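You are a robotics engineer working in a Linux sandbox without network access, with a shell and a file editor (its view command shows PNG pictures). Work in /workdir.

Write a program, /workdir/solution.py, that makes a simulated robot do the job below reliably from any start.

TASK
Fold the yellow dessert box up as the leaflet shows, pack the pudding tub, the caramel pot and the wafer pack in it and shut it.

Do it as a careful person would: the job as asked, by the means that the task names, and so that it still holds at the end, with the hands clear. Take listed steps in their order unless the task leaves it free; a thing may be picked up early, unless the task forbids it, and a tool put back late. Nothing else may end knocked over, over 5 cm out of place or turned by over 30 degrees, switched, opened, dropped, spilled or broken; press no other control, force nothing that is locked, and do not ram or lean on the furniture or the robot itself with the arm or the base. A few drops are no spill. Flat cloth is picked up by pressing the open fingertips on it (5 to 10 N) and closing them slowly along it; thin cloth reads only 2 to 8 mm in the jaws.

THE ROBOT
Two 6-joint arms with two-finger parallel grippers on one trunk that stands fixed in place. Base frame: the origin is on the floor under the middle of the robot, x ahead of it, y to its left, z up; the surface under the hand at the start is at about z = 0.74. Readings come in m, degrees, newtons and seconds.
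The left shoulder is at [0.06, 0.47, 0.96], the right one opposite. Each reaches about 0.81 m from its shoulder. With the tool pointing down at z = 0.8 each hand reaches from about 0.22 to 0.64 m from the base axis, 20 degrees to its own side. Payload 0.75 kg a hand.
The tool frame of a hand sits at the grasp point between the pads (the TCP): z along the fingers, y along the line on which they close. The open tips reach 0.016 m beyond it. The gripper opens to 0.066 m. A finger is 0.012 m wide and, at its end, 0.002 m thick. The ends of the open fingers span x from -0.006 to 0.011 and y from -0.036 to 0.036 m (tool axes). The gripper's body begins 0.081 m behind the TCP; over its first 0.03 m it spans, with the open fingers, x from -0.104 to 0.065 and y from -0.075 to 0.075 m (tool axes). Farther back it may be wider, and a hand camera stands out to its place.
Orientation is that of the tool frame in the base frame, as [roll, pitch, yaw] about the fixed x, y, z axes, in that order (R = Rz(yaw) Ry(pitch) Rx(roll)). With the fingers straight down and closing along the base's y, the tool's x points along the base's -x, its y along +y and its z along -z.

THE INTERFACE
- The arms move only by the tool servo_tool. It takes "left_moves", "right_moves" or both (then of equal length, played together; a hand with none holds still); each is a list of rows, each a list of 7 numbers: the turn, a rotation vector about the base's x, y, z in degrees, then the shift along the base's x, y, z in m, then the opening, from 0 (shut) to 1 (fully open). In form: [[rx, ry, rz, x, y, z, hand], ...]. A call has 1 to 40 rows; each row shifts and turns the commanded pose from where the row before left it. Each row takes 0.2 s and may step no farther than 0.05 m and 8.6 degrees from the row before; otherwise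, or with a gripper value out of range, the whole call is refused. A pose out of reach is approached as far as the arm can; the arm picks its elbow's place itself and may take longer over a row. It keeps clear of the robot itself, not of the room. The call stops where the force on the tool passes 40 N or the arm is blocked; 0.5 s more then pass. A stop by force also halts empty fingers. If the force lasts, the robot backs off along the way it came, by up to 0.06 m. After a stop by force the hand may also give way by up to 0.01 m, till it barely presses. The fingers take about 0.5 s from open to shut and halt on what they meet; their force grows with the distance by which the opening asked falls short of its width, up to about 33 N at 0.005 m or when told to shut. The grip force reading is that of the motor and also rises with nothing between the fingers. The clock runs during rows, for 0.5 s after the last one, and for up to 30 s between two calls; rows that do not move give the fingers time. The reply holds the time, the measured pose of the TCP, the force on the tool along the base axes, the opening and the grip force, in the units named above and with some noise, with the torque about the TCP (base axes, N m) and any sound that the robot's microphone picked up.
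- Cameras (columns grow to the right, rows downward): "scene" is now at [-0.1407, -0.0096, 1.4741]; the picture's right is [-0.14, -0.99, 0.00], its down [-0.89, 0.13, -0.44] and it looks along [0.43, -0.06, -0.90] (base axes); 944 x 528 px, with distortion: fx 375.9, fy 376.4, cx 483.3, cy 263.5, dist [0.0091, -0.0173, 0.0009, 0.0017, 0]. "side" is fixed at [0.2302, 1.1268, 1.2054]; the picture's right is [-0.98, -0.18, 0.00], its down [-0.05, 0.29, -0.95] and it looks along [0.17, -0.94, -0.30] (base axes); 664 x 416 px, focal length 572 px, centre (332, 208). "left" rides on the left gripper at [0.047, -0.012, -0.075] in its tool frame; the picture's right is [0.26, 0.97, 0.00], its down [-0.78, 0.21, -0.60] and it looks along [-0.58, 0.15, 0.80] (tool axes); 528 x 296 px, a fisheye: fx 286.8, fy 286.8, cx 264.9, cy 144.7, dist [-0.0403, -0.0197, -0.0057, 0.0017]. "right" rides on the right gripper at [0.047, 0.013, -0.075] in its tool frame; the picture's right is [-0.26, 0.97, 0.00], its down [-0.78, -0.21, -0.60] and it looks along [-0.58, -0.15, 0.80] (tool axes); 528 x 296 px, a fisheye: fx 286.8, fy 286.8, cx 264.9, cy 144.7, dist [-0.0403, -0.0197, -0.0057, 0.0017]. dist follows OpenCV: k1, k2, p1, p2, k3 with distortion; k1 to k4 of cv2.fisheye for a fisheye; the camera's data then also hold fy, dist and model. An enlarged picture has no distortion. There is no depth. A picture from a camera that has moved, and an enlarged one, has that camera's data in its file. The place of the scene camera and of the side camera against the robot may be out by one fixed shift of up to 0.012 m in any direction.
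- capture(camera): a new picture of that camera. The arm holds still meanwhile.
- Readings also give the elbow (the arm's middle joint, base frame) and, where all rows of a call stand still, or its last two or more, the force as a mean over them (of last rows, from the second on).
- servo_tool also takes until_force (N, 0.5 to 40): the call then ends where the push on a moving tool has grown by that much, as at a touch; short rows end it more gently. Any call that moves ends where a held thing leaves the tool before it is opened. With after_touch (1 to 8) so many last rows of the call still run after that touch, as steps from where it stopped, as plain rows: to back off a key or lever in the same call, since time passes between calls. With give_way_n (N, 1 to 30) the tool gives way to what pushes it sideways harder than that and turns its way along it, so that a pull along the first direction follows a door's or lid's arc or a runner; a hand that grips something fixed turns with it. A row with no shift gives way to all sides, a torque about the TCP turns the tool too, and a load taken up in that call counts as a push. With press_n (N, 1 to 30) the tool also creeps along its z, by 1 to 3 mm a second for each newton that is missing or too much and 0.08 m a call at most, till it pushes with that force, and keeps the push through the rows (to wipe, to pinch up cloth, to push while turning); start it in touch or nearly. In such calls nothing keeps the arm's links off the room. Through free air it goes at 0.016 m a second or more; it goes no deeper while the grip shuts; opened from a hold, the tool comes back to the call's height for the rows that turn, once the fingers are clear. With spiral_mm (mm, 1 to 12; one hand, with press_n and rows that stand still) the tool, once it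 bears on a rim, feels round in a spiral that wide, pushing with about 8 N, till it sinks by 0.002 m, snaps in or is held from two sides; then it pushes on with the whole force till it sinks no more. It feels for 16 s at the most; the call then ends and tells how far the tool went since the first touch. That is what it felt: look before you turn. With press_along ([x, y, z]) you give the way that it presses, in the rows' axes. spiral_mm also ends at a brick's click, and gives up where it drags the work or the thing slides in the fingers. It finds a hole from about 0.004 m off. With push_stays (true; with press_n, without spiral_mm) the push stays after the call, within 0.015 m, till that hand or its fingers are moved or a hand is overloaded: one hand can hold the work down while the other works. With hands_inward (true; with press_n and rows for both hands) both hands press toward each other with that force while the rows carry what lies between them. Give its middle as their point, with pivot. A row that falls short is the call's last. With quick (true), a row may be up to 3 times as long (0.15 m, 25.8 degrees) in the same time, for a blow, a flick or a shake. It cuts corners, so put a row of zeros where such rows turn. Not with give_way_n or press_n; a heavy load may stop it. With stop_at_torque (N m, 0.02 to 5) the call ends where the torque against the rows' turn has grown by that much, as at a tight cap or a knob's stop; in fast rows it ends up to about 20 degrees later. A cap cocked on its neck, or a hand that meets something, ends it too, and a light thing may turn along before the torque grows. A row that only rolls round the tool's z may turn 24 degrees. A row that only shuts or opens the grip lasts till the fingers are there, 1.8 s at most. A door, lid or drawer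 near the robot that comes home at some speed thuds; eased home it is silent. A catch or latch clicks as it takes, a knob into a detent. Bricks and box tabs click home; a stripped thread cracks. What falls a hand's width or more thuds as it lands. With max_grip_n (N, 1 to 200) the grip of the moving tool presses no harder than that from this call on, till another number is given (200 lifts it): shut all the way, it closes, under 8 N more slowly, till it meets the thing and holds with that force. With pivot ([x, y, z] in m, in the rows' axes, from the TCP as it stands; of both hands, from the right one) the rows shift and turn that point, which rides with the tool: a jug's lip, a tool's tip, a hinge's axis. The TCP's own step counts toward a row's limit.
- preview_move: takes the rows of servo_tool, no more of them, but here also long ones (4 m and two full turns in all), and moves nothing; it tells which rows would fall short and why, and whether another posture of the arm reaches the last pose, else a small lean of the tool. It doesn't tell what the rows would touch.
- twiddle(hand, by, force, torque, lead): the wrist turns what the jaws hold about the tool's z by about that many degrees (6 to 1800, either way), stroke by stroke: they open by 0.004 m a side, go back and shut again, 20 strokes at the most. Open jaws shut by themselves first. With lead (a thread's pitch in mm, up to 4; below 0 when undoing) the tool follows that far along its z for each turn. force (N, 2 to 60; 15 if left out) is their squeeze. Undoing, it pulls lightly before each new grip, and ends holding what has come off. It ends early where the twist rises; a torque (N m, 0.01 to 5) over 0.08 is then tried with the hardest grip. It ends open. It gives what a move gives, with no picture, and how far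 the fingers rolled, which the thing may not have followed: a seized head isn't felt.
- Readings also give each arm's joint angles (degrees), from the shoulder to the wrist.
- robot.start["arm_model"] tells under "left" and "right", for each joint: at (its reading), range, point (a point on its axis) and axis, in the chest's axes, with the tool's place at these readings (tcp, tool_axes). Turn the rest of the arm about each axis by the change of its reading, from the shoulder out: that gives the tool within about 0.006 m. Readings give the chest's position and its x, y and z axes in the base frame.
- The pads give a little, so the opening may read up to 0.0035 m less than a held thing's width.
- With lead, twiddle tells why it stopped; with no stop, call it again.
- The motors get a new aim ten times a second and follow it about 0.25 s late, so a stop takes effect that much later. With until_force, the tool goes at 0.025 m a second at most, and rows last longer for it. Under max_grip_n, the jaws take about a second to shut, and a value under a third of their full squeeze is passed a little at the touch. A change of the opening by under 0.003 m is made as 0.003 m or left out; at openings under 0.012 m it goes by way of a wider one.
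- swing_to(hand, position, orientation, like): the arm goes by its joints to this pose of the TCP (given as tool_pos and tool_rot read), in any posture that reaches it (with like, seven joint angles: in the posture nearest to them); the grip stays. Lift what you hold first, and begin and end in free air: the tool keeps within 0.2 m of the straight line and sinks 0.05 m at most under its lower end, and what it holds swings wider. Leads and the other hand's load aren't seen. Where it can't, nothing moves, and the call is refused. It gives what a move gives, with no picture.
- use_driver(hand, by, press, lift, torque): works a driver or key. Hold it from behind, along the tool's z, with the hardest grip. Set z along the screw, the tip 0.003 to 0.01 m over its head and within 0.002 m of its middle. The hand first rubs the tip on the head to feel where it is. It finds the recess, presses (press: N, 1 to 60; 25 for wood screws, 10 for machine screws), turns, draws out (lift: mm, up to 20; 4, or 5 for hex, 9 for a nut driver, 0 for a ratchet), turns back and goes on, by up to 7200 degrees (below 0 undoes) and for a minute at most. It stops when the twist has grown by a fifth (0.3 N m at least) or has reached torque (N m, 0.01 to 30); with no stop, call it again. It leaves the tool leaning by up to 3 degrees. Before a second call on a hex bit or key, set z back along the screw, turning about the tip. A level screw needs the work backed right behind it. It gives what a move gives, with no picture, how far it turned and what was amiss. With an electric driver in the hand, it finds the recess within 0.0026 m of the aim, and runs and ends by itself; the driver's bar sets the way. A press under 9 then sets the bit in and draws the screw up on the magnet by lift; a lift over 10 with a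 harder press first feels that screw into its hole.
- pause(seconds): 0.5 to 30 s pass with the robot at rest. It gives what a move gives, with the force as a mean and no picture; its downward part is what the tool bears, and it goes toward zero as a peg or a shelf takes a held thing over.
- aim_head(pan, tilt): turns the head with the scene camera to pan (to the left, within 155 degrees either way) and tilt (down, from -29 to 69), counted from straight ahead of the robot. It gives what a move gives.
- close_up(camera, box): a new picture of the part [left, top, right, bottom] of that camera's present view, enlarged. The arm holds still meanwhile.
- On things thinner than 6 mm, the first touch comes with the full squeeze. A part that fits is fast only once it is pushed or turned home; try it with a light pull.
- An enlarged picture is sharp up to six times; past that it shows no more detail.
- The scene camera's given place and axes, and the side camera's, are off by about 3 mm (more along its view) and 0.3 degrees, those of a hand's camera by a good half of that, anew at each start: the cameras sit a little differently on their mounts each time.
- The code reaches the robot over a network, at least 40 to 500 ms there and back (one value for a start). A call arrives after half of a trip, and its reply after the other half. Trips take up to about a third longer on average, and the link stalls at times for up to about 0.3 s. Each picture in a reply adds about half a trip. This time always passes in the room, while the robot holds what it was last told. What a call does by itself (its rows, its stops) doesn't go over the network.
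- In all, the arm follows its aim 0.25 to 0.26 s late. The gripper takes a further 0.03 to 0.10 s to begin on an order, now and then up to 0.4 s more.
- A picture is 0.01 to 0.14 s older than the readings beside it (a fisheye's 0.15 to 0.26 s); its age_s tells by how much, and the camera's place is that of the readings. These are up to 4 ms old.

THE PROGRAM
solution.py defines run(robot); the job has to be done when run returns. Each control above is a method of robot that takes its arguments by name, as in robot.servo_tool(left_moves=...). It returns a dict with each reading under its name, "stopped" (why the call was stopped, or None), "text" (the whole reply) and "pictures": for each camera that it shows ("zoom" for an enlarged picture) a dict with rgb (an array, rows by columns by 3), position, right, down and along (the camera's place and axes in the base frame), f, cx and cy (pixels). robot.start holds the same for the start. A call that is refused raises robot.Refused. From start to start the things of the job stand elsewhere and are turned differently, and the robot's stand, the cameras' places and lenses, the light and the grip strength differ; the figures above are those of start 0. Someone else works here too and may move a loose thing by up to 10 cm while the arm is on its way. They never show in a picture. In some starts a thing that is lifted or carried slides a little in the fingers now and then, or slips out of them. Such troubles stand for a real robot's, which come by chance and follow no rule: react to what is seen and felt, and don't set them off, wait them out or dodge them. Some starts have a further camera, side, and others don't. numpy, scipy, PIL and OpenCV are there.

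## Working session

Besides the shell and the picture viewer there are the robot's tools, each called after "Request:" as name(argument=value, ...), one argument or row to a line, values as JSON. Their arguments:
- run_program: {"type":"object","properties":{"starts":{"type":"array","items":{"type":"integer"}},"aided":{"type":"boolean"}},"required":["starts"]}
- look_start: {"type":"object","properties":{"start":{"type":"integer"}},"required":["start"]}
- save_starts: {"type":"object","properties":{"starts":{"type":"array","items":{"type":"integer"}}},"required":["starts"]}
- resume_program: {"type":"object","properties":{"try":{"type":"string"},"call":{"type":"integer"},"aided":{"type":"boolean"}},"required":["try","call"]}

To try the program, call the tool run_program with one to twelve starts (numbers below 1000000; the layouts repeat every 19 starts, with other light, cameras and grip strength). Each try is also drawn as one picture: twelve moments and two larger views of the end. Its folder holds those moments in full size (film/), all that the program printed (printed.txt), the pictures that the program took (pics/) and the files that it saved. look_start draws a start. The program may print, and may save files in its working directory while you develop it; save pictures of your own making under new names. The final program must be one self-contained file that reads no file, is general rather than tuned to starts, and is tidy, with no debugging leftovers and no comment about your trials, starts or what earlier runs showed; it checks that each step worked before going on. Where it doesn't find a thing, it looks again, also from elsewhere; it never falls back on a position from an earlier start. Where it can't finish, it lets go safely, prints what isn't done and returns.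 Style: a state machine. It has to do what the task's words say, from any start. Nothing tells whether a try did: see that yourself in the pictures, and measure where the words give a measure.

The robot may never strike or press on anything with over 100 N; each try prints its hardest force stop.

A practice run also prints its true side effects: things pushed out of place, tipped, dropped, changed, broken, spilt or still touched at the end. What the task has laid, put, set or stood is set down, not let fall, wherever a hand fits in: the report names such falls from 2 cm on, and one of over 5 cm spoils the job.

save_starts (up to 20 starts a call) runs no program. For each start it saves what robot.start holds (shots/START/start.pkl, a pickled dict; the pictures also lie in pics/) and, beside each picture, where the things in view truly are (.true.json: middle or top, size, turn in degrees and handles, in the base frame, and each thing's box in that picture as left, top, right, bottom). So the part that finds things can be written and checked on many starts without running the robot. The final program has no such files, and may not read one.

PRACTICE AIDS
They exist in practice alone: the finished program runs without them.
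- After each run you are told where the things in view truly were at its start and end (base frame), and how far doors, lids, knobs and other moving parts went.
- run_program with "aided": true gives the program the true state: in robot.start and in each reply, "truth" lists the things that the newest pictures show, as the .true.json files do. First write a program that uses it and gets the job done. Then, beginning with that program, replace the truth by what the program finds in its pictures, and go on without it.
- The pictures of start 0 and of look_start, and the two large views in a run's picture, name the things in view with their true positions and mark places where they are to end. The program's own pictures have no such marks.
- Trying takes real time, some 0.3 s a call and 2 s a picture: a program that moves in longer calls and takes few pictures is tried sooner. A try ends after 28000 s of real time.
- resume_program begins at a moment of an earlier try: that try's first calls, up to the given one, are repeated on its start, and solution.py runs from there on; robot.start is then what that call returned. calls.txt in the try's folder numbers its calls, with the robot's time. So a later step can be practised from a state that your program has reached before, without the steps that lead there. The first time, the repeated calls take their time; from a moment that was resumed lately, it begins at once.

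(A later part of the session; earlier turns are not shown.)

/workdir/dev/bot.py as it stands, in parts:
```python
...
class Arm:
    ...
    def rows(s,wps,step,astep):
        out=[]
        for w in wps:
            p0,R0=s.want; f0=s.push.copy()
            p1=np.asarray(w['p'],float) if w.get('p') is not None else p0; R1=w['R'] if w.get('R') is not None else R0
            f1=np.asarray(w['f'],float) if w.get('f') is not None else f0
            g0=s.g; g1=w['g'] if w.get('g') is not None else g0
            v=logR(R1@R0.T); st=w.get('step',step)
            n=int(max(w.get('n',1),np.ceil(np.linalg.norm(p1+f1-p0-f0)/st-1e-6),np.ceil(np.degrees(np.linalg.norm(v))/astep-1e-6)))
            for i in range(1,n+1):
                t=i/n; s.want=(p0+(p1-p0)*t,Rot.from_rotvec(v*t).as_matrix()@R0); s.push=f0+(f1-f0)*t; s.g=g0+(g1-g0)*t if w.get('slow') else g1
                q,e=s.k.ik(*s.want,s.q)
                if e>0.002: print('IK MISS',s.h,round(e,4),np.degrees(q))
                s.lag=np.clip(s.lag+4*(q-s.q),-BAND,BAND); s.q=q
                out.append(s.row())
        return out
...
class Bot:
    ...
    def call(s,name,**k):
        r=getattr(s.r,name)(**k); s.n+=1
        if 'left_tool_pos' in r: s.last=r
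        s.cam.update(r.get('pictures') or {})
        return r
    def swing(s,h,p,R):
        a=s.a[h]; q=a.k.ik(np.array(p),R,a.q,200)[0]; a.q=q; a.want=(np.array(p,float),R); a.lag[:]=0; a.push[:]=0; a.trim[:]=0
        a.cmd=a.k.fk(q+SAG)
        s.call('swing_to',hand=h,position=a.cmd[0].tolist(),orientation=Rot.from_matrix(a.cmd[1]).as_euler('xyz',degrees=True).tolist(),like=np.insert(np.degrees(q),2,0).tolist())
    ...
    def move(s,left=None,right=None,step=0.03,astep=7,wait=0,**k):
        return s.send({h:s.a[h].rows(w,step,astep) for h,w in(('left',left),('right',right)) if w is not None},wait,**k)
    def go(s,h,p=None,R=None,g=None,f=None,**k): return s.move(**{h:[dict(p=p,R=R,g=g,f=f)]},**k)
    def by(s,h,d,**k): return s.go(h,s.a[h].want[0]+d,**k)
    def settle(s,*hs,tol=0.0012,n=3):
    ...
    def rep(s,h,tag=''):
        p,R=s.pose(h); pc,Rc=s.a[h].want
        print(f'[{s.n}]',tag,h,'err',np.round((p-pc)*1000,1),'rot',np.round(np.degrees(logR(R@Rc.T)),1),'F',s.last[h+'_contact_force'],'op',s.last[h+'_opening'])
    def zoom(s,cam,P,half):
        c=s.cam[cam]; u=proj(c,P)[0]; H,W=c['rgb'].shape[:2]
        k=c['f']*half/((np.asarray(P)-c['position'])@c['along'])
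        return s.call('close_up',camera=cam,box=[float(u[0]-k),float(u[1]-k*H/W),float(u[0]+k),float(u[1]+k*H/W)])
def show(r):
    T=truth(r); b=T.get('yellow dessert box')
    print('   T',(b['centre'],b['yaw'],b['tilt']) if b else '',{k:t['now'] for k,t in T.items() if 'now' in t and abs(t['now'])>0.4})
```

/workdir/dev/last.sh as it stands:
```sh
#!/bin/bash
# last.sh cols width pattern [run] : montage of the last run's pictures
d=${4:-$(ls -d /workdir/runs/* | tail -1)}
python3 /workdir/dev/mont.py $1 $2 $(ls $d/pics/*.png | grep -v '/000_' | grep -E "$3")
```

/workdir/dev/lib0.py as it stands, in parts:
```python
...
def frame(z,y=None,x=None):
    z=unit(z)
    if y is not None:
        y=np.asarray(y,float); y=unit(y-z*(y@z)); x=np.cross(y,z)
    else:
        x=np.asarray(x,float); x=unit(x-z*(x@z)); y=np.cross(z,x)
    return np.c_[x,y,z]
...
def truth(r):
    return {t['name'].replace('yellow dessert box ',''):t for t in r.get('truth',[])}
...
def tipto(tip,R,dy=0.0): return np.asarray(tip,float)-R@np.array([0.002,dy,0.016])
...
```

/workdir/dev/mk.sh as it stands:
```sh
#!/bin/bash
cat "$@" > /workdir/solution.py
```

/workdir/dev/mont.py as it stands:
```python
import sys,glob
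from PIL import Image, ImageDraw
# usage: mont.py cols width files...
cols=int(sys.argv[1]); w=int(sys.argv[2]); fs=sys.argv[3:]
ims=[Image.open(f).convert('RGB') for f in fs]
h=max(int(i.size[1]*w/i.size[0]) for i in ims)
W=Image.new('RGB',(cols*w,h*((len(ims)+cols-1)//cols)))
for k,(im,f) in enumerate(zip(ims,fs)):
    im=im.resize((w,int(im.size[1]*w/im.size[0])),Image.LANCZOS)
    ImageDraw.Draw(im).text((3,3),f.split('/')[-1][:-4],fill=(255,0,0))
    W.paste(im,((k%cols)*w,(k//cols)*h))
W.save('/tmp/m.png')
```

Request:
run_program(
  starts=[0],
  aided=true,
)

```text
start 0: the program ran to its end; ended at 26 s after 28 calls; force stops 0; side effects: gift box is still touched; picture: runs/009_start0/film.png
truly, at the start (base frame, m): yellow dessert box middle [0.397, -0.026, 0.757], turned 180.0 degrees; pudding tub middle [0.434, 0.217, 0.772], turned -55.0 degrees; yellow dessert box inside top [0.397, -0.028, 0.759], turned 180.0 degrees; caramel pot middle [0.306, 0.31, 0.772], turned 4.0 degrees; wafer pack middle [0.524, 0.146, 0.772], turned -74.0 degrees; yellow dessert box back wall middle [0.396, -0.117, 0.757], turned to -0.0 degrees (shut 90.0, open 0.0); yellow dessert box right back ear middle [0.28, -0.115, 0.757], turned to 0.0 degrees (shut 90.0, open 0.0); yellow dessert box inner wall middle [0.398, 0.119, 0.757], turned to 0.0 degrees (shut 90.0, open 0.0); yellow dessert box right side middle [0.281, -0.025, 0.757], turned to 0.0 degrees (shut 90.0, open 0.0); yellow dessert box wall top middle [0.398, 0.092, 0.757], turned to -0.0 degrees (shut 90.0, open 0.0); white prep board middle [0.397, -0.028, 0.748], turned -90.0 degrees; yellow dessert box right lid wing middle [0.29, -0.204, 0.757], turned to 0.0 degrees (shut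 90.0, open 0.0); yellow dessert box lid middle [0.395, -0.202, 0.757], turned to 0.0 degrees (shut 90.0, open 0.0); yellow dessert box right front ear middle [0.282, 0.067, 0.757], turned to -0.0 degrees (shut 90.0, open 0.0); yellow dessert box front wall middle [0.397, 0.065, 0.757], turned to -0.0 degrees (shut 90.0, open 0.0); yellow dessert box left back ear middle [0.511, -0.117, 0.757], turned to 0.0 degrees (shut 90.0, open 0.0)
truly, at the end (base frame, m): yellow dessert box middle [0.37, -0.024, 0.757], turned -178.0 degrees; pudding tub middle [0.434, 0.217, 0.772], turned -55.0 degrees; yellow dessert box inside top [0.37, -0.026, 0.759], turned -178.0 degrees; caramel pot middle [0.306, 0.31, 0.772], turned 4.0 degrees; wafer pack middle [0.524, 0.146, 0.772], turned -74.0 degrees; white prep board middle [0.397, -0.028, 0.748], turned -90.0 degrees; yellow dessert box front wall middle [0.366, 0.066, 0.758], turned to 0.0 degrees (shut 90.0, open 0.0); yellow dessert box wall top middle [0.365, 0.094, 0.758], turned to -0.0 degrees (shut 90.0, open 0.0); yellow dessert box left side middle [0.485, -0.02, 0.758], turned to 0.0 degrees (shut 90.0, open 0.0); yellow dessert box left front ear middle [0.481, 0.073, 0.758], turned to 0.0 degrees (shut 90.0, open 0.0); yellow dessert box back wall middle [0.373, -0.115, 0.757], turned to -0.0 degrees (shut 90.0, open 0.0); yellow dessert box inner wall middle [0.364, 0.121, 0.758], turned to -0.0 degrees (shut 90.0, open 0.0); yellow dessert box right side middle [0.254, -0.029, 0.758], turned to 0.0 degrees (shut 90.0, open 0.0); yellow dessert box right back ear middle [0.258, -0.119, 0.758], turned to 0.0 degrees (shut 90.0, open 0.0); yellow dessert box left back ear middle [0.489, -0.11, 0.758], turned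 to 0.0 degrees (shut 90.0, open 0.0); yellow dessert box right front ear middle [0.251, 0.063, 0.758], turned to 0.0 degrees (shut 90.0, open 0.0)
truly, parts that move: yellow dessert box back wall turns from 90 (shut) to 0 (open) degrees: -0 at the start, -0 to -0 on the way, -0 at the end; yellow dessert box right back ear turns from 90 (shut) to 0 (open) degrees: 0 at the start, 0 to 0 on the way, 0 at the end; yellow dessert box inner wall turns from 90 (shut) to 0 (open) degrees: 0 at the start, 0 to 0 on the way, -0 at the end; yellow dessert box right side turns from 90 (shut) to 0 (open) degrees: 0 at the start, 0 to 0 on the way, 0 at the end; yellow dessert box wall top turns from 90 (shut) to 0 (open) degrees: -0 at the start, -0 to -0 on the way, -0 at the end; yellow dessert box right lid wing turns from 90 (shut) to 0 (open) degrees: 0 at the start, 0 to 0 on the way, 0 at the end; yellow dessert box lid turns from 90 (shut) to 0 (open) degrees: 0 at the start, 0 to 0 on the way, 0 at the end; yellow dessert box right front ear turns from 90 (shut) to 0 (open) degrees: -0 at the start, -0 to -0 on the way, 0 at the end
[2]  left err [-1.4  4.6  0.4] rot [0.7 0.2 0.3] F [-6.8, 6.5, 0.5] op 0.066
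[2]  right err [-0.6  0.4 -2.4] rot [-0.4  0.5  0.4] F [8.1, 1.1, -3.0] op 0.066
[5]  left err [-1.4  4.4 -2.8] rot [0.5 0.3 0. ] F [-11.0, 12.6, 2.4] op 0.0
[5]  right err [ 0.5  1.6 -1.1] rot [-0.  -0.2 -0.1] F [-5.2, 0.4, 4.8] op 0.066
[8]  left err [-0.3 -0.1 -2.5] rot [ 0.2  0.2 -0. ] F [6.8, -6.0, -2.9] op 0.0
[8]  right err [-0.5 -1.  -0.4] rot [-0.1  0.2  0. ] F [7.0, 0.6, -6.1] op 0.066
[9]  left err [ 0.9 -2.   1.6] rot [-0.3 -0.2 -0.2] F [-7.3, 8.9, 9.8] op 0.0
[10]  right err [-1.8 -0.4  1.4] rot [ 0.1  0.3 -0. ] F [-5.5, -0.1, 3.9] op 0.066
   T ([0.398, -0.028, 0.757], 179.0, 0) {}
[12]  right err [ 0.9 -8.5  1.1] rot [-0.2  0.1 -0.7] F [-7.7, -8.2, 7.9] op 0.066
   T ([0.398, -0.028, 0.757], 179.0, 0) {}
[14]  right err [  3.8 -14.1   1. ] rot [-0.4  0.  -1.5] F [-8.5, -13.3, 8.7] op 0.066
   T ([0.4, -0.026, 0.757], 180.0, 0) {}
[16]  right err [ 1.5 -4.6 -0.3] rot [-0.4  0.  -0.6] F [-1.2, -0.5, -4.8] op 0.066
   T ([0.402, -0.023, 0.757], 180.0, 0) {}
[18]  right err [-0.6 -0.6  0.8] rot [-0.1 -0.   0. ] F [1.2, -0.3, -6.6] op 0.066
   T ([0.402, -0.023, 0.757], 180.0, 0) {}
[20]  right err [-2.1 -1.5 -0.8] rot [-0.1  0.3  0. ] F [-0.8, -1.2, -6.7] op 0.066
   T ([0.402, -0.023, 0.757], 180.0, 0) {}
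   T ([0.402, -0.023, 0.757], 180.0, 0) {}
[25]  left err [10.5  0.4  1.6] rot [-1.  -1.   0.6] F [10.9, -9.7, 1.2] op 0.0
   T ([0.371, -0.024, 0.757], -178.0, 0) {}
right hand would fall short: row 1 (row 1: the arm would meet the robot's body; short by 0.006 m and 0.0 degrees; no clear posture reaches the last pose from here; it does with the tool turned by [-11.0, 11.0, 2.0] degrees about the base axes)
```

```bash
cd /workdir; dev/last.sh 3 420 zoom
```

```text
(no output)
```

View /tmp/m.png

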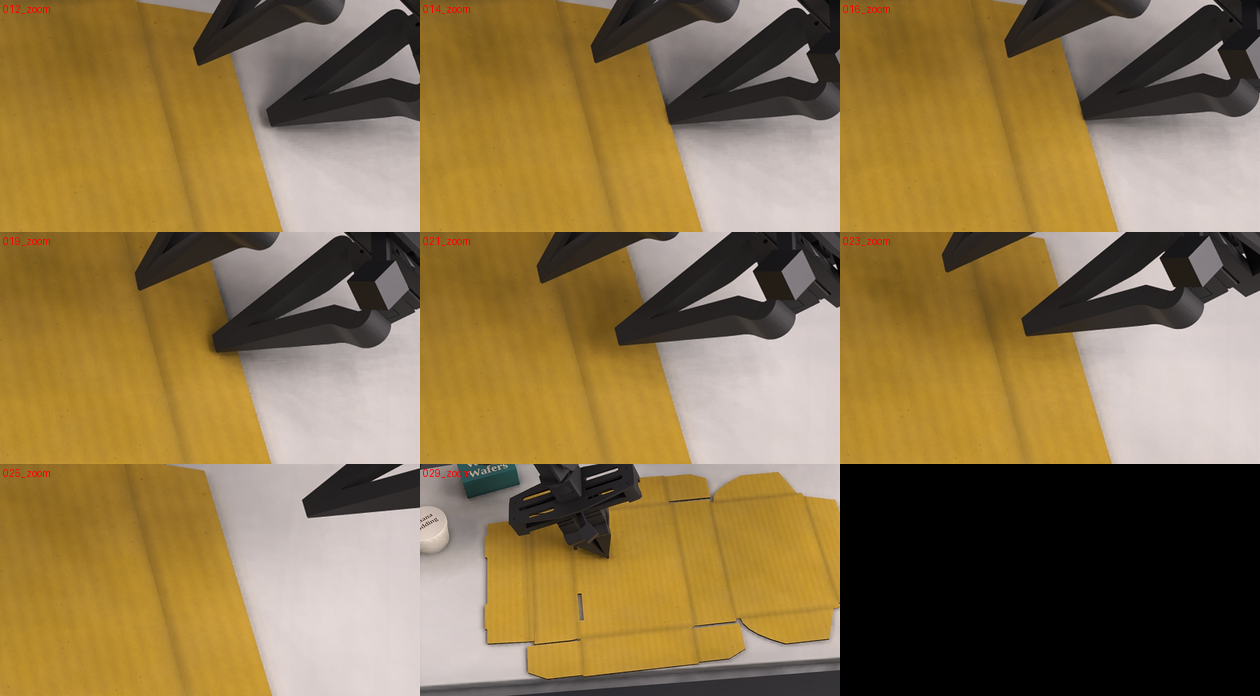

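```bash
cd /workdir/dev
cat > e6.py <<'E'
def run(robot):
    b=Bot(robot)
    RL=frame([0.2,-0.6,-1],x=[-1,0,0]); RR=frame([1,0,-1.2],y=[1,0,1])
    b.swing('left',[0.45,0.12,0.9],RL); b.swing('right',[0.30,-0.12,0.9],RR); b.rep('left'); b.rep('right')
    b.call('aim_head',pan=-5,tilt=55); b.call('capture',camera='scene')
    b.move(left=[dict(p=tipto([0.52,-0.05,0.775],RL),g=0)]); b.settle('left')
    b.by('left',[0,0,-0.02],f=[0,0,-0.008],step=0.006); b.rep('left')
    b.by('left',[-0.055,0,0],step=0.006); b.rep('left'); show(b.zoom('scene',[0.4,-0.06,0.76],0.25))
    b.go('right',tipto([0.29,-0.065,0.775],RR,-0.034),g=1); b.settle('right')
    b.by('right',[0,0,-0.03],step=0.006); b.rep('right')
    C=[0.35,-0.06,0.78]
    for d in ([0.03,0,0],[0.004,0,0.02],[0.015,0,0.015],[0.02,0,0.005],[0.015,0,0],[0.015,0,0],[-0.015,0,0],[-0.03,0,0]):
        b.by('right',d,step=0.004); b.rep('right'); show(b.zoom('side',C,0.12))
    b.call('pause',seconds=20); show(b.zoom('side',C,0.12))
E
./mk.sh lib0.py kin.py bot.py e6.py
```

```text
(no output)
```

Request:
run_program(
  starts=[6],
  aided=true,
)

```text
start 6: the program ran to its end; ended at 58 s after 34 calls; force stops 0; side effects: gift box is still touched; picture: runs/010_start6/film.png
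truly, at the start (base frame, m): yellow dessert box middle [0.497, -0.063, 0.757], turned -180.0 degrees; pudding tub middle [0.426, 0.154, 0.772], turned -130.0 degrees; yellow dessert box inside top [0.497, -0.064, 0.759], turned -180.0 degrees; caramel pot middle [0.588, 0.296, 0.772], turned 57.0 degrees; wafer pack middle [0.445, 0.28, 0.772], turned -143.0 degrees; yellow dessert box right side middle [0.381, -0.063, 0.757], turned to 0.0 degrees (shut 90.0, open 0.0); yellow dessert box right front ear middle [0.381, 0.029, 0.757], turned to -0.0 degrees (shut 90.0, open 0.0); yellow dessert box right back ear middle [0.382, -0.153, 0.757], turned to 0.0 degrees (shut 90.0, open 0.0); white prep board middle [0.497, -0.064, 0.748], turned -90.0 degrees; yellow dessert box front wall middle [0.496, 0.028, 0.757], turned to -0.0 degrees (shut 90.0, open 0.0); yellow dessert box wall top middle [0.496, 0.056, 0.757], turned to -0.0 degrees (shut 90.0, open 0.0); yellow dessert box back wall middle [0.497, -0.153, 0.757], turned to -0.0 degrees (shut 90.0, open 0.0); yellow dessert box inner wall middle [0.496, 0.083, 0.757], turned to 0.0 degrees (shut 90.0, open 0.0); yellow dessert box right lid wing middle [0.392, -0.242, 0.757], turned to 0.0 degrees (shut 90.0, open 0.0); yellow dessert box lid middle [0.497, -0.239, 0.757], turned to 0.0 degrees (shut 90.0, open 0.0); yellow dessert box left side middle [0.612, -0.062, 0.757], turned to 0.0 degrees (shut 90.0, open 0.0)
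truly, at the end (base frame, m): yellow dessert box middle [0.493, -0.059, 0.757], turned -177.0 degrees; pudding tub middle [0.426, 0.153, 0.772], turned -130.0 degrees; yellow dessert box inside top [0.493, -0.061, 0.759], turned -177.0 degrees; caramel pot middle [0.587, 0.296, 0.772], turned 57.0 degrees; wafer pack middle [0.445, 0.28, 0.772], turned -143.0 degrees; white prep board middle [0.497, -0.064, 0.748], turned -90.0 degrees; yellow dessert box right side middle [0.38, -0.064, 0.767], turned to 24.1 degrees (shut 90.0, open 0.0); yellow dessert box front wall middle [0.489, 0.032, 0.757], turned to 0.0 degrees (shut 90.0, open 0.0); yellow dessert box right front ear middle [0.376, 0.028, 0.767], turned to 0.0 degrees (shut 90.0, open 0.0); yellow dessert box wall top middle [0.488, 0.059, 0.757], turned to 0.0 degrees (shut 90.0, open 0.0); yellow dessert box right back ear middle [0.384, -0.154, 0.767], turned to 0.0 degrees (shut 90.0, open 0.0); yellow dessert box back wall middle [0.497, -0.15, 0.757], turned to 0.0 degrees (shut 90.0, open 0.0); yellow dessert box inner wall middle [0.487, 0.086, 0.758], turned to -0.0 degrees (shut 90.0, open 0.0); yellow dessert box left side middle [0.609, -0.054, 0.758], turned to 0.1 degrees (shut 90.0, open 0.0); yellow dessert box left front ear middle [0.604, 0.038, 0.758], turned to 0.0 degrees (shut 90.0, open 0.0); yellow dessert box left back ear middle [0.613, -0.144, 0.758], turned to 0.0 degrees (shut 90.0, open 0.0)
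truly, parts that move: yellow dessert box right side turns from 90 (shut) to 0 (open) degrees: 0 at the start, 0 to 50.9 on the way, 24.1 at the end; yellow dessert box right front ear turns from 90 (shut) to 0 (open) degrees: -0 at the start, -0 to -0 on the way, 0 at the end; yellow dessert box right back ear turns from 90 (shut) to 0 (open) degrees: 0 at the start, 0 to 0 on the way, 0 at the end; yellow dessert box front wall turns from 90 (shut) to 0 (open) degrees: -0 at the start, -0 to -0 on the way, 0 at the end; yellow dessert box wall top turns from 90 (shut) to 0 (open) degrees: -0 at the start, -0 to -0 on the way, 0 at the end; yellow dessert box back wall turns from 90 (shut) to 0 (open) degrees: -0 at the start, -0 to -0 on the way, 0 at the end; yellow dessert box inner wall turns from 90 (shut) to 0 (open) degrees: 0 at the start, 0 to 0 on the way, -0 at the end; yellow dessert box right lid wing turns from 90 (shut) to 0 (open) degrees: 0 at the start, 0 to 0 on the way, 0 at the end
ght 0.0719 [ 65.4693  34.8099  97.127  -55.8115  44.6218 175.    ]
IK MISS right 0.0699 [ 65.081   34.9008  96.7394 -55.6669  44.5498 175.    ]
[23]  right err [-13.7   4.1  -9.5] rot [-13.3   1.1  16.2] F [-9.0, -6.6, 1.5] op 0.0659
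   T ([0.475, -0.059, 0.757], -179.0, 0) {'right side': 41.8}
IK MISS right 0.0681 [ 64.6463  35.125   96.3    -55.596   44.4029 175.    ]
IK MISS right 0.0663 [ 64.2147  35.3536  95.8514 -55.5162  44.2601 175.    ]
IK MISS right 0.0645 [ 63.786   35.5867  95.3935 -55.4275  44.1215 175.    ]
IK MISS right 0.0626 [ 63.3605  35.8244  94.9263 -55.3298  43.9872 175.    ]
[25]  right err [-14.9   6.7  -5.6] rot [-11.5   1.   14.8] F [-10.9, -9.9, 4.7] op 0.0659
   T ([0.484, -0.057, 0.757], 180.0, 0) {'right side': 47.9}
IK MISS right 0.0608 [ 62.938   36.0666  94.4498 -55.2231  43.8572 175.    ]
IK MISS right 0.0589 [ 62.5187  36.3135  93.9638 -55.1074  43.7316 175.    ]
IK MISS right 0.057 [ 62.1024  36.565   93.4682 -54.9825  43.6106 175.    ]
IK MISS right 0.055 [ 61.6892  36.8211  92.9631 -54.8485  43.4943 175.    ]
[27]  right err [-13.6   5.2  -8.7] rot [-10.2   1.1  13. ] F [-9.1, -9.8, 2.7] op 0.0659
   T ([0.494, -0.056, 0.757], -180.0, 0) {'right side': 50.9}
IK MISS right 0.057 [ 62.1024  36.565   93.4682 -54.9825  43.6106 175.    ]
IK MISS right 0.0589 [ 62.5187  36.3135  93.9638 -55.1074  43.7316 175.    ]
IK MISS right 0.0608 [ 62.938   36.0666  94.4498 -55.2231  43.8572 175.    ]
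IK MISS right 0.0626 [ 63.3605  35.8244  94.9263 -55.3298  43.9872 175.    ]
[29]  right err [ -4.8  -1.6 -11.7] rot [-12.2   1.2  13.5] F [5.3, 10.2, -8.1] op 0.0659
   T ([0.494, -0.059, 0.757], -177.0, 0) {'right side': 42.6}
IK MISS right 0.0645 [ 63.786   35.5867  95.3935 -55.4275  44.1215 175.    ]
IK MISS right 0.0663 [ 64.2147  35.3536  95.8514 -55.5162  44.2601 175.    ]
IK MISS right 0.0681 [ 64.6463  35.125   96.3    -55.596   44.4029 175.    ]
IK MISS right 0.0699 [ 65.081   34.9008  96.7394 -55.6669  44.5498 175.    ]
IK MISS right 0.0716 [ 65.5187  34.6812  97.1696 -55.7291  44.7007 175.    ]
IK MISS right 0.0734 [ 65.9594  34.466   97.5908 -55.7826  44.8554 175.    ]
IK MISS right 0.0751 [ 66.4031  34.2552  98.0029 -55.8274  45.014  175.    ]
IK MISS right 0.0768 [ 66.8498  34.0489  98.406  -55.8637  45.1763 175.    ]
[31]  right err [-1.3 -2.2 -6.2] rot [-14.6   0.6  16.7] F [4.4, 10.3, -5.5] op 0.0659
   T ([0.494, -0.059, 0.757], -177.0, 0) {'right side': 24.1}
   T ([0.493, -0.059, 0.757], -177.0, 0) {'right side': 24.1}
```

```bash
cd /workdir; dev/last.sh 4 360 zoom
```

```text
(no output)
```

View /tmp/m.png

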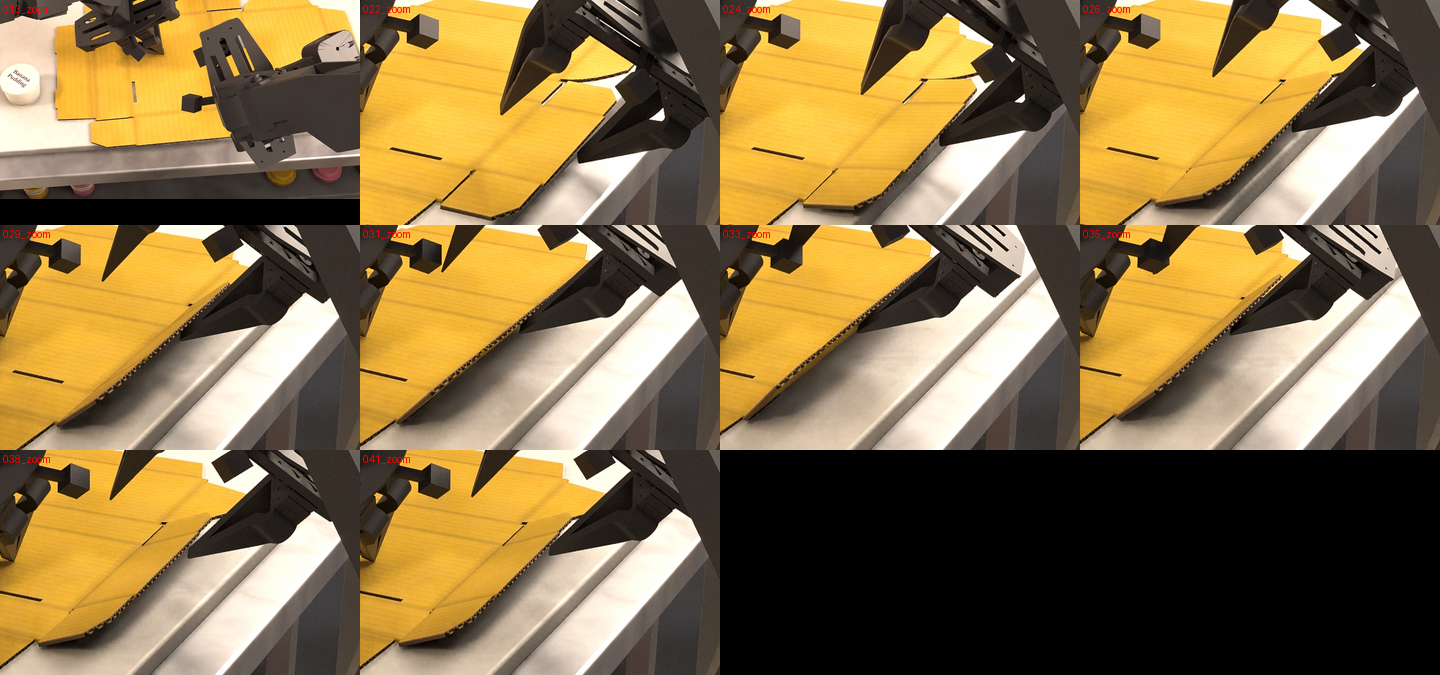

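```bash
cd /workdir/dev && grep -v "IK MISS" ../runs/010_start6/printed.txt | head -14 | cut -c1-150
python3 - <<'E'
s=open('bot.py').read()
s=s.replace("if e>0.002: print('IK MISS',s.h,round(e,4),np.degrees(q))","if e>0.002 and i==n: print('IK MISS',s.h,round(e,4),np.round(np.degrees(q)))")
open('bot.py','w').write(s)
E
cat > e6.py <<'E'
def run(robot):
    b=Bot(robot)
    RL=frame([0.1,-0.6,-1],x=[-1,0,0]); RR=frame([1,0,-1.2],y=[-1,0,-1])
    b.swing('left',[0.45,0.12,0.9],RL); b.swing('right',[0.30,-0.12,0.9],RR)
    b.call('aim_head',pan=-5,tilt=55); b.call('capture',camera='scene')
    b.move(left=[dict(p=tipto([0.52,-0.03,0.775],RL),g=0)]); b.settle('left')
    b.by('left',[0,0,-0.02],f=[0,0,-0.008],step=0.006); b.rep('left')
    b.by('left',[-0.055,0,0],step=0.006); b.rep('left')
    b.go('left',f=[0,0,-0.025]); b.rep('left');show(b.zoom('scene',[0.4,-0.06,0.76],0.25))
    b.go('right',tipto([0.29,-0.085,0.775],RR,0.034),g=1); b.settle('right')
    b.by('right',[0,0,-0.03],step=0.006); b.rep('right')
    C=[0.35,-0.06,0.78]
    for d in ([0.03,0,0],[0.004,0,0.02]):
        b.by('right',d,step=0.004); b.rep('right'); show(b.zoom('side',C,0.12))
    b.go('right',g=0,p=b.a['right'].want[0]+RR[:,1]*0.033,step=0.006); b.rep('right'); show(b.zoom('side',C,0.12))
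    for d in ([0.025,0,0.015],[0.015,0,0.003],[-0.03,0,0],[0.05,0,0],[-0.03,0,0],[0.045,0,-0.005],[-0.05,0,0.005]):
        b.by('right',d,step=0.004); b.rep('right'); show(b.zoom('side',C,0.12))
    b.call('pause',seconds=20); show(b.zoom('side',C,0.12))
E
./mk.sh lib0.py kin.py bot.py e6.py
```

```text
[2]  left err [1.7 0.9 4.7] rot [-0.2 -0.5  0.1] F [0.0, -0.2, 3.7] op 0.0659
[2]  right err [ 0.8 -0.6 -4.4] rot [-13.4   0.5  14.9] F [3.6, 8.9, -2.5] op 0.0659
[9]  left err [ 5.6 -5.8 10.7] rot [-1.9 -1.   0.4] F [-6.9, 6.0, 12.2] op 0.0
[10]  left err [23.7  4.5  9.9] rot [-2.1 -1.8  2.1] F [11.7, -7.7, 5.3] op 0.0
   T ([0.466, -0.06, 0.757], -178.0, 0) {}
[16]  right err [-0.8 -0.4 -1.9] rot [-21.9   0.4  25.9] F [-2.5, -5.8, 3.6] op 0.0659
[17]  right err [-1.1  0.4 -2.1] rot [-19.8   0.5  23.5] F [-3.6, -7.3, 4.3] op 0.0659
   T ([0.464, -0.061, 0.757], -178.0, 0) {}
[19]  right err [ -4.3  -2.  -10.1] rot [-18.3   1.2  20.7] F [-0.5, 3.1, -10.3] op 0.0659
   T ([0.463, -0.061, 0.758], -178.0, 0) {'right side': 10.9}
[21]  right err [-14.   -0.1 -14.4] rot [-16.    1.5  18.5] F [-5.4, -0.7, -8.7] op 0.0659
   T ([0.465, -0.06, 0.758], -179.0, 0) {'right side': 22.9}
[23]  right err [-13.7   4.1  -9.5] rot [-13.3   1.1  16.2] F [-9.0, -6.6, 1.5] op 0.0659
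   T ([0.475, -0.059, 0.757], -179.0, 0) {'right side': 41.8}
```

Request:
run_program(
  starts=[6],
  aided=true,
)

```text
start 6: the program ran to its end; ended at 65 s after 36 calls; force stops 0; side effects: gift box is still touched; picture: runs/011_start6/film.png
truly, at the start (base frame, m): yellow dessert box middle [0.497, -0.063, 0.757], turned -180.0 degrees; pudding tub middle [0.426, 0.154, 0.772], turned -130.0 degrees; yellow dessert box inside top [0.497, -0.064, 0.759], turned -180.0 degrees; caramel pot middle [0.588, 0.296, 0.772], turned 57.0 degrees; wafer pack middle [0.445, 0.28, 0.772], turned -143.0 degrees; yellow dessert box right side middle [0.381, -0.063, 0.757], turned to 0.0 degrees (shut 90.0, open 0.0); yellow dessert box right front ear middle [0.381, 0.029, 0.757], turned to -0.0 degrees (shut 90.0, open 0.0); yellow dessert box right back ear middle [0.382, -0.153, 0.757], turned to 0.0 degrees (shut 90.0, open 0.0); white prep board middle [0.497, -0.064, 0.748], turned -90.0 degrees; yellow dessert box front wall middle [0.496, 0.028, 0.757], turned to -0.0 degrees (shut 90.0, open 0.0); yellow dessert box wall top middle [0.496, 0.056, 0.757], turned to -0.0 degrees (shut 90.0, open 0.0); yellow dessert box back wall middle [0.497, -0.153, 0.757], turned to -0.0 degrees (shut 90.0, open 0.0); yellow dessert box inner wall middle [0.496, 0.083, 0.757], turned to 0.0 degrees (shut 90.0, open 0.0); yellow dessert box right lid wing middle [0.392, -0.242, 0.757], turned to 0.0 degrees (shut 90.0, open 0.0); yellow dessert box lid middle [0.497, -0.239, 0.757], turned to 0.0 degrees (shut 90.0, open 0.0); yellow dessert box left side middle [0.612, -0.062, 0.757], turned to 0.0 degrees (shut 90.0, open 0.0)
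truly, at the end (base frame, m): yellow dessert box middle [0.467, -0.066, 0.757], turned -178.0 degrees; pudding tub middle [0.426, 0.153, 0.772], turned -130.0 degrees; yellow dessert box inside top [0.467, -0.068, 0.759], turned -178.0 degrees; caramel pot middle [0.587, 0.296, 0.772], turned 57.0 degrees; wafer pack middle [0.445, 0.279, 0.772], turned -143.0 degrees; yellow dessert box right side middle [0.351, -0.071, 0.758], turned to 0.0 degrees (shut 90.0, open 0.0); white prep board middle [0.497, -0.064, 0.748], turned -90.0 degrees; yellow dessert box front wall middle [0.463, 0.025, 0.758], turned to 0.0 degrees (shut 90.0, open 0.0); yellow dessert box wall top middle [0.462, 0.052, 0.758], turned to -0.0 degrees (shut 90.0, open 0.0); yellow dessert box right back ear middle [0.355, -0.161, 0.758], turned to 0.0 degrees (shut 90.0, open 0.0); yellow dessert box inner wall middle [0.461, 0.079, 0.758], turned to -0.0 degrees (shut 90.0, open 0.0); yellow dessert box right front ear middle [0.348, 0.022, 0.758], turned to 0.0 degrees (shut 90.0, open 0.0); yellow dessert box left side middle [0.582, -0.061, 0.758], turned to 0.0 degrees (shut 90.0, open 0.0); yellow dessert box left front ear middle [0.579, 0.031, 0.758], turned to 0.0 degrees (shut 90.0, open 0.0); yellow dessert box back wall middle [0.47, -0.157, 0.757], turned to 0.0 degrees (shut 90.0, open 0.0); yellow dessert box left back ear middle [0.586, -0.151, 0.758], turned to 0.0 degrees (shut 90.0, open 0.0)
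truly, parts that move: yellow dessert box right side turns from 90 (shut) to 0 (open) degrees: 0 at the start, 0 to 0 on the way, 0 at the end; yellow dessert box right front ear turns from 90 (shut) to 0 (open) degrees: -0 at the start, -0 to -0 on the way, 0 at the end; yellow dessert box right back ear turns from 90 (shut) to 0 (open) degrees: 0 at the start, 0 to 0 on the way, 0 at the end; yellow dessert box front wall turns from 90 (shut) to 0 (open) degrees: -0 at the start, -0 to -0 on the way, 0 at the end; yellow dessert box wall top turns from 90 (shut) to 0 (open) degrees: -0 at the start, -0 to -0 on the way, -0 at the end; yellow dessert box back wall turns from 90 (shut) to 0 (open) degrees: -0 at the start, -0 to -0 on the way, 0 at the end; yellow dessert box inner wall turns from 90 (shut) to 0 (open) degrees: 0 at the start, 0 to 0 on the way, -0 at the end; yellow dessert box right lid wing turns from 90 (shut) to 0 (open) degrees: 0 at the start, 0 to 0 on the way, 0 at the end
[9]  left err [ 6.3 -4.8 10.4] rot [-1.9 -1.2  0.6] F [-0.3, -0.1, 11.3] op 0.0
[10]  left err [22.7  6.4  9.5] rot [-1.9 -1.5  2.3] F [11.3, -4.3, 5.5] op 0.0
[11]  left err [23.3  3.2  9.3] rot [-2.9 -2.2  2.1] F [2.4, 3.2, 16.1] op 0.0
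   T ([0.467, -0.065, 0.757], -178.0, 0) {}
[14]  right err [-1.3  1.4  0.7] rot [0.1 0.2 0. ] F [-1.0, -5.1, 5.1] op 0.0659
[15]  right err [-0.7 -0.4 -1.1] rot [ 0.1  0.3 -0.1] F [-3.5, -7.1, 3.1] op 0.0659
   T ([0.467, -0.065, 0.757], -178.0, 0) {}
[17]  right err [-1.3 -1.4 -5.3] rot [-0.6  0.2 -0. ] F [-0.1, 0.4, -6.8] op 0.0659
   T ([0.467, -0.065, 0.757], -178.0, 0) {}
[19]  right err [-1.2 -0.3 -0.9] rot [ 0.1  0.2 -0.3] F [0.1, 0.8, 3.9] op 0.0
   T ([0.467, -0.065, 0.757], -178.0, 0) {}
[21]  right err [-0.6 -1.5 -4.1] rot [-0.5  0.5 -0.1] F [-1.0, 2.6, -5.1] op 0.0
   T ([0.467, -0.065, 0.757], -178.0, 0) {}
[23]  right err [-0.3 -0.3 -2.2] rot [0.1 0.4 0. ] F [-2.9, -7.2, 2.3] op 0.0
   T ([0.467, -0.065, 0.757], -178.0, 0) {}
[25]  right err [-0.9 -2.8 -4.7] rot [-0.4  0.2 -0.3] F [3.2, 8.3, -6.8] op 0.0
   T ([0.467, -0.065, 0.757], -178.0, 0) {}
[27]  right err [-2.1  0.1 -1.3] rot [-0.   0.1  0.2] F [-4.3, -7.0, 3.5] op 0.0
   T ([0.467, -0.065, 0.757], -178.0, 0) {}
[29]  right err [-1.7 -1.3 -5.3] rot [-0.5  0.1 -0. ] F [3.9, 8.1, -6.6] op 0.0
   T ([0.467, -0.065, 0.757], -178.0, 0) {}
[31]  right err [-0.7  0.  -2.1] rot [ 0.1  0.2 -0.1] F [-5.6, -7.3, 3.0] op 0.0
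   T ([0.467, -0.065, 0.757], -178.0, 0) {}
[33]  right err [-1.  -0.8 -4.7] rot [-0.2  0.4 -0.3] F [3.5, 8.6, -6.6] op 0.0
   T ([0.467, -0.065, 0.757], -178.0, 0) {}
   T ([0.467, -0.066, 0.757], -178.0, 0) {}
```

```bash
cd /workdir; dev/last.sh 4 360 zoom
```

```text
(no output)
```

View /tmp/m.png

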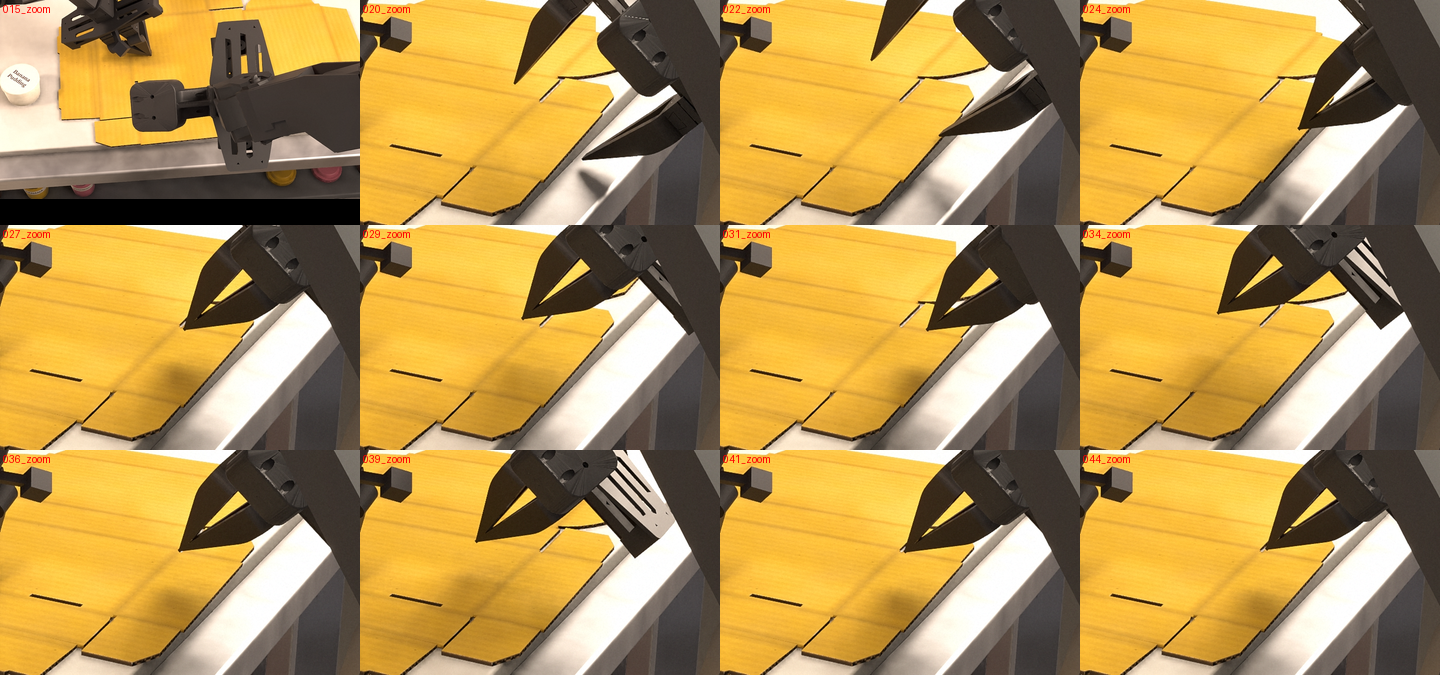

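```bash
cd /workdir/dev && cat > e6.py <<'E'
def run(robot):
    b=Bot(robot)
    RL=frame([0.1,-0.6,-1],x=[-1,0,0]); RR=frame([1,0,-1.2],y=[-1,0,-1])
    b.swing('left',[0.45,0.12,0.9],RL); b.swing('right',[0.30,-0.12,0.9],RR)
    b.call('aim_head',pan=-5,tilt=55); b.call('capture',camera='scene')
    b.move(left=[dict(p=tipto([0.52,-0.01,0.78],RL),g=0)]); b.settle('left')
    b.by('left',[0,0,-0.02],f=[0,0,-0.008],step=0.006)
    b.by('left',[-0.07,0,0],step=0.006)
    b.go('left',f=[0,0,-0.02]); r=b.zoom('scene',[0.4,-0.06,0.76],0.25); show(r)
    x=truth(r)['yellow dessert box']['centre'][0]-0.14
    b.go('right',tipto([x-0.02,-0.095,0.775],RR,0.034),g=1); b.settle('right')
    b.by('right',[0,0,-0.03],step=0.006)
    C=[0.35,-0.06,0.78]
    for d in ([0.028,0,0],[0.006,0,0.022]):
        b.by('right',d,step=0.004); show(b.zoom('side',C,0.12))
    b.by('right',[-0.02,0,0]); b.go('right',g=0,p=b.a['right'].want[0]+RR[:,1]*0.033,step=0.006); show(b.zoom('side',C,0.12))
    for d in ([0.045,0,0.012],[0.015,0,0.003],[-0.03,0,0],[0.05,0,0],[-0.03,0,0],[0.045,0,-0.005],[-0.05,0,0.005]):
        b.by('right',d,step=0.004); b.rep('right'); show(b.zoom('side',C,0.12))
    b.call('pause',seconds=20); show(b.zoom('side',C,0.12))
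E
./mk.sh lib0.py kin.py bot.py e6.py
```

```text
(no output)
```

Request:
run_program(
  starts=[6],
  aided=true,
)

```text
start 6: the program ran to its end; ended at 66 s after 37 calls; force stops 0; side effects: gift box is still touched; picture: runs/012_start6/film.png
truly, at the start (base frame, m): yellow dessert box middle [0.497, -0.063, 0.757], turned -180.0 degrees; pudding tub middle [0.426, 0.154, 0.772], turned -130.0 degrees; yellow dessert box inside top [0.497, -0.064, 0.759], turned -180.0 degrees; caramel pot middle [0.588, 0.296, 0.772], turned 57.0 degrees; wafer pack middle [0.445, 0.28, 0.772], turned -143.0 degrees; yellow dessert box right side middle [0.381, -0.063, 0.757], turned to 0.0 degrees (shut 90.0, open 0.0); yellow dessert box right front ear middle [0.381, 0.029, 0.757], turned to -0.0 degrees (shut 90.0, open 0.0); yellow dessert box right back ear middle [0.382, -0.153, 0.757], turned to 0.0 degrees (shut 90.0, open 0.0); white prep board middle [0.497, -0.064, 0.748], turned -90.0 degrees; yellow dessert box front wall middle [0.496, 0.028, 0.757], turned to -0.0 degrees (shut 90.0, open 0.0); yellow dessert box wall top middle [0.496, 0.056, 0.757], turned to -0.0 degrees (shut 90.0, open 0.0); yellow dessert box back wall middle [0.497, -0.153, 0.757], turned to -0.0 degrees (shut 90.0, open 0.0); yellow dessert box inner wall middle [0.496, 0.083, 0.757], turned to 0.0 degrees (shut 90.0, open 0.0); yellow dessert box right lid wing middle [0.392, -0.242, 0.757], turned to 0.0 degrees (shut 90.0, open 0.0); yellow dessert box lid middle [0.497, -0.239, 0.757], turned to 0.0 degrees (shut 90.0, open 0.0); yellow dessert box left side middle [0.612, -0.062, 0.757], turned to 0.0 degrees (shut 90.0, open 0.0)
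truly, at the end (base frame, m): yellow dessert box middle [0.448, -0.067, 0.758], turned -172.0 degrees; pudding tub middle [0.426, 0.153, 0.772], turned -130.0 degrees; yellow dessert box inside top [0.448, -0.068, 0.759], turned -172.0 degrees; caramel pot middle [0.587, 0.296, 0.772], turned 57.0 degrees; wafer pack middle [0.444, 0.28, 0.772], turned -143.0 degrees; yellow dessert box front wall middle [0.436, 0.023, 0.758], turned to 1.0 degrees (shut 90.0, open 0.0); yellow dessert box right side middle [0.333, -0.082, 0.758], turned to 0.1 degrees (shut 90.0, open 0.0); yellow dessert box wall top middle [0.432, 0.05, 0.758], turned to -0.0 degrees (shut 90.0, open 0.0); white prep board middle [0.497, -0.064, 0.748], turned -90.0 degrees; yellow dessert box inner wall middle [0.428, 0.077, 0.759], turned to -0.0 degrees (shut 90.0, open 0.0); yellow dessert box right back ear middle [0.346, -0.172, 0.758], turned to 0.0 degrees (shut 90.0, open 0.0); yellow dessert box left front ear middle [0.55, 0.04, 0.758], turned to 1.3 degrees (shut 90.0, open 0.0); yellow dessert box right front ear middle [0.321, 0.009, 0.758], turned to 1.3 degrees (shut 90.0, open 0.0); yellow dessert box left side middle [0.563, -0.051, 0.758], turned to 0.0 degrees (shut 90.0, open 0.0); yellow dessert box back wall middle [0.46, -0.157, 0.758], turned to -0.0 degrees (shut 90.0, open 0.0); yellow dessert box right lid wing middle [0.368, -0.258, 0.758], turned to 0.0 degrees (shut 90.0, open 0.0)
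truly, parts that move: yellow dessert box right side turns from 90 (shut) to 0 (open) degrees: 0 at the start, 0 to 13.2 on the way, 0.1 at the end; yellow dessert box right front ear turns from 90 (shut) to 0 (open) degrees: -0 at the start, -0 to 1.3 on the way, 1.3 at the end; yellow dessert box right back ear turns from 90 (shut) to 0 (open) degrees: 0 at the start, 0 to 0 on the way, 0 at the end; yellow dessert box front wall turns from 90 (shut) to 0 (open) degrees: -0 at the start, -0 to 1.3 on the way, 1 at the end; yellow dessert box wall top turns from 90 (shut) to 0 (open) degrees: -0 at the start, -0 to -0 on the way, -0 at the end; yellow dessert box back wall turns from 90 (shut) to 0 (open) degrees: -0 at the start, -0.5 to -0 on the way, -0 at the end; yellow dessert box inner wall turns from 90 (shut) to 0 (open) degrees: 0 at the start, 0 to 0 on the way, -0 at the end; yellow dessert box right lid wing turns from 90 (shut) to 0 (open) degrees: 0 at the start, 0 to 0 on the way, 0 at the end
   T ([0.448, -0.065, 0.757], -173.0, 0) {}
   T ([0.448, -0.065, 0.757], -173.0, 0) {}
   T ([0.449, -0.066, 0.759], -172.0, 1) {'right side': 13.2, 'front wall': 1.3, 'left front ear': 1.2, 'back wall': -0.5}
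  ! 20 right hand out of reach, approached as far as the arm can: row 5 (row 5: the arm would meet the robot's body; short by 0.003 m and 0.0 degrees)
   T ([0.449, -0.066, 0.758], -172.0, 0) {'front wall': 1.0, 'left front ear': 1.3, 'right front ear': 1.3}
[22]  right err [6.5 0.4 4.5] rot [ 0.4  0.2 -0.1] F [-2.2, -5.1, 0.3] op 0.0
   T ([0.448, -0.066, 0.758], -172.0, 0) {'front wall': 1.0, 'left front ear': 1.3, 'right front ear': 1.3}
[24]  right err [6.6 0.7 3.8] rot [-0.1  0.2  0.1] F [-4.5, -7.8, 2.4] op 0.0
   T ([0.448, -0.067, 0.758], -172.0, 0) {'front wall': 1.0, 'left front ear': 1.3, 'right front ear': 1.3}
[26]  right err [ 5.7 -0.9  0.7] rot [-0.5  0.4 -0.1] F [4.0, 8.4, -6.2] op 0.0
   T ([0.448, -0.067, 0.758], -172.0, 0) {'front wall': 1.0, 'left front ear': 1.3, 'right front ear': 1.3}
[28]  right err [ 5.3 -0.5  3.1] rot [-0.   0.4  0.1] F [-4.4, -6.6, 3.1] op 0.0
   T ([0.448, -0.067, 0.758], -172.0, 0) {'front wall': 1.0, 'left front ear': 1.3, 'right front ear': 1.3}
[30]  right err [ 6.1 -0.6  0.5] rot [-0.5  0.4 -0.1] F [4.2, 8.0, -5.1] op 0.0
   T ([0.448, -0.067, 0.758], -172.0, 0) {'front wall': 1.0, 'left front ear': 1.3, 'right front ear': 1.3}
[32]  right err [5.8 0.9 4. ] rot [-0.  0.  0.] F [-4.7, -8.0, 4.0] op 0.0
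   T ([0.448, -0.067, 0.758], -172.0, 0) {'front wall': 1.0, 'left front ear': 1.3, 'right front ear': 1.3}
[34]  right err [ 5.3 -0.4  0.4] rot [-0.4  0.5 -0.2] F [4.3, 8.0, -6.5] op 0.0
   T ([0.448, -0.067, 0.758], -172.0, 0) {'front wall': 1.0, 'left front ear': 1.3, 'right front ear': 1.3}
   T ([0.448, -0.067, 0.758], -172.0, 0) {'front wall': 1.0, 'left front ear': 1.3, 'right front ear': 1.3}
```

```bash
cd /workdir; dev/last.sh 4 360 zoom
```

```text
(no output)
```

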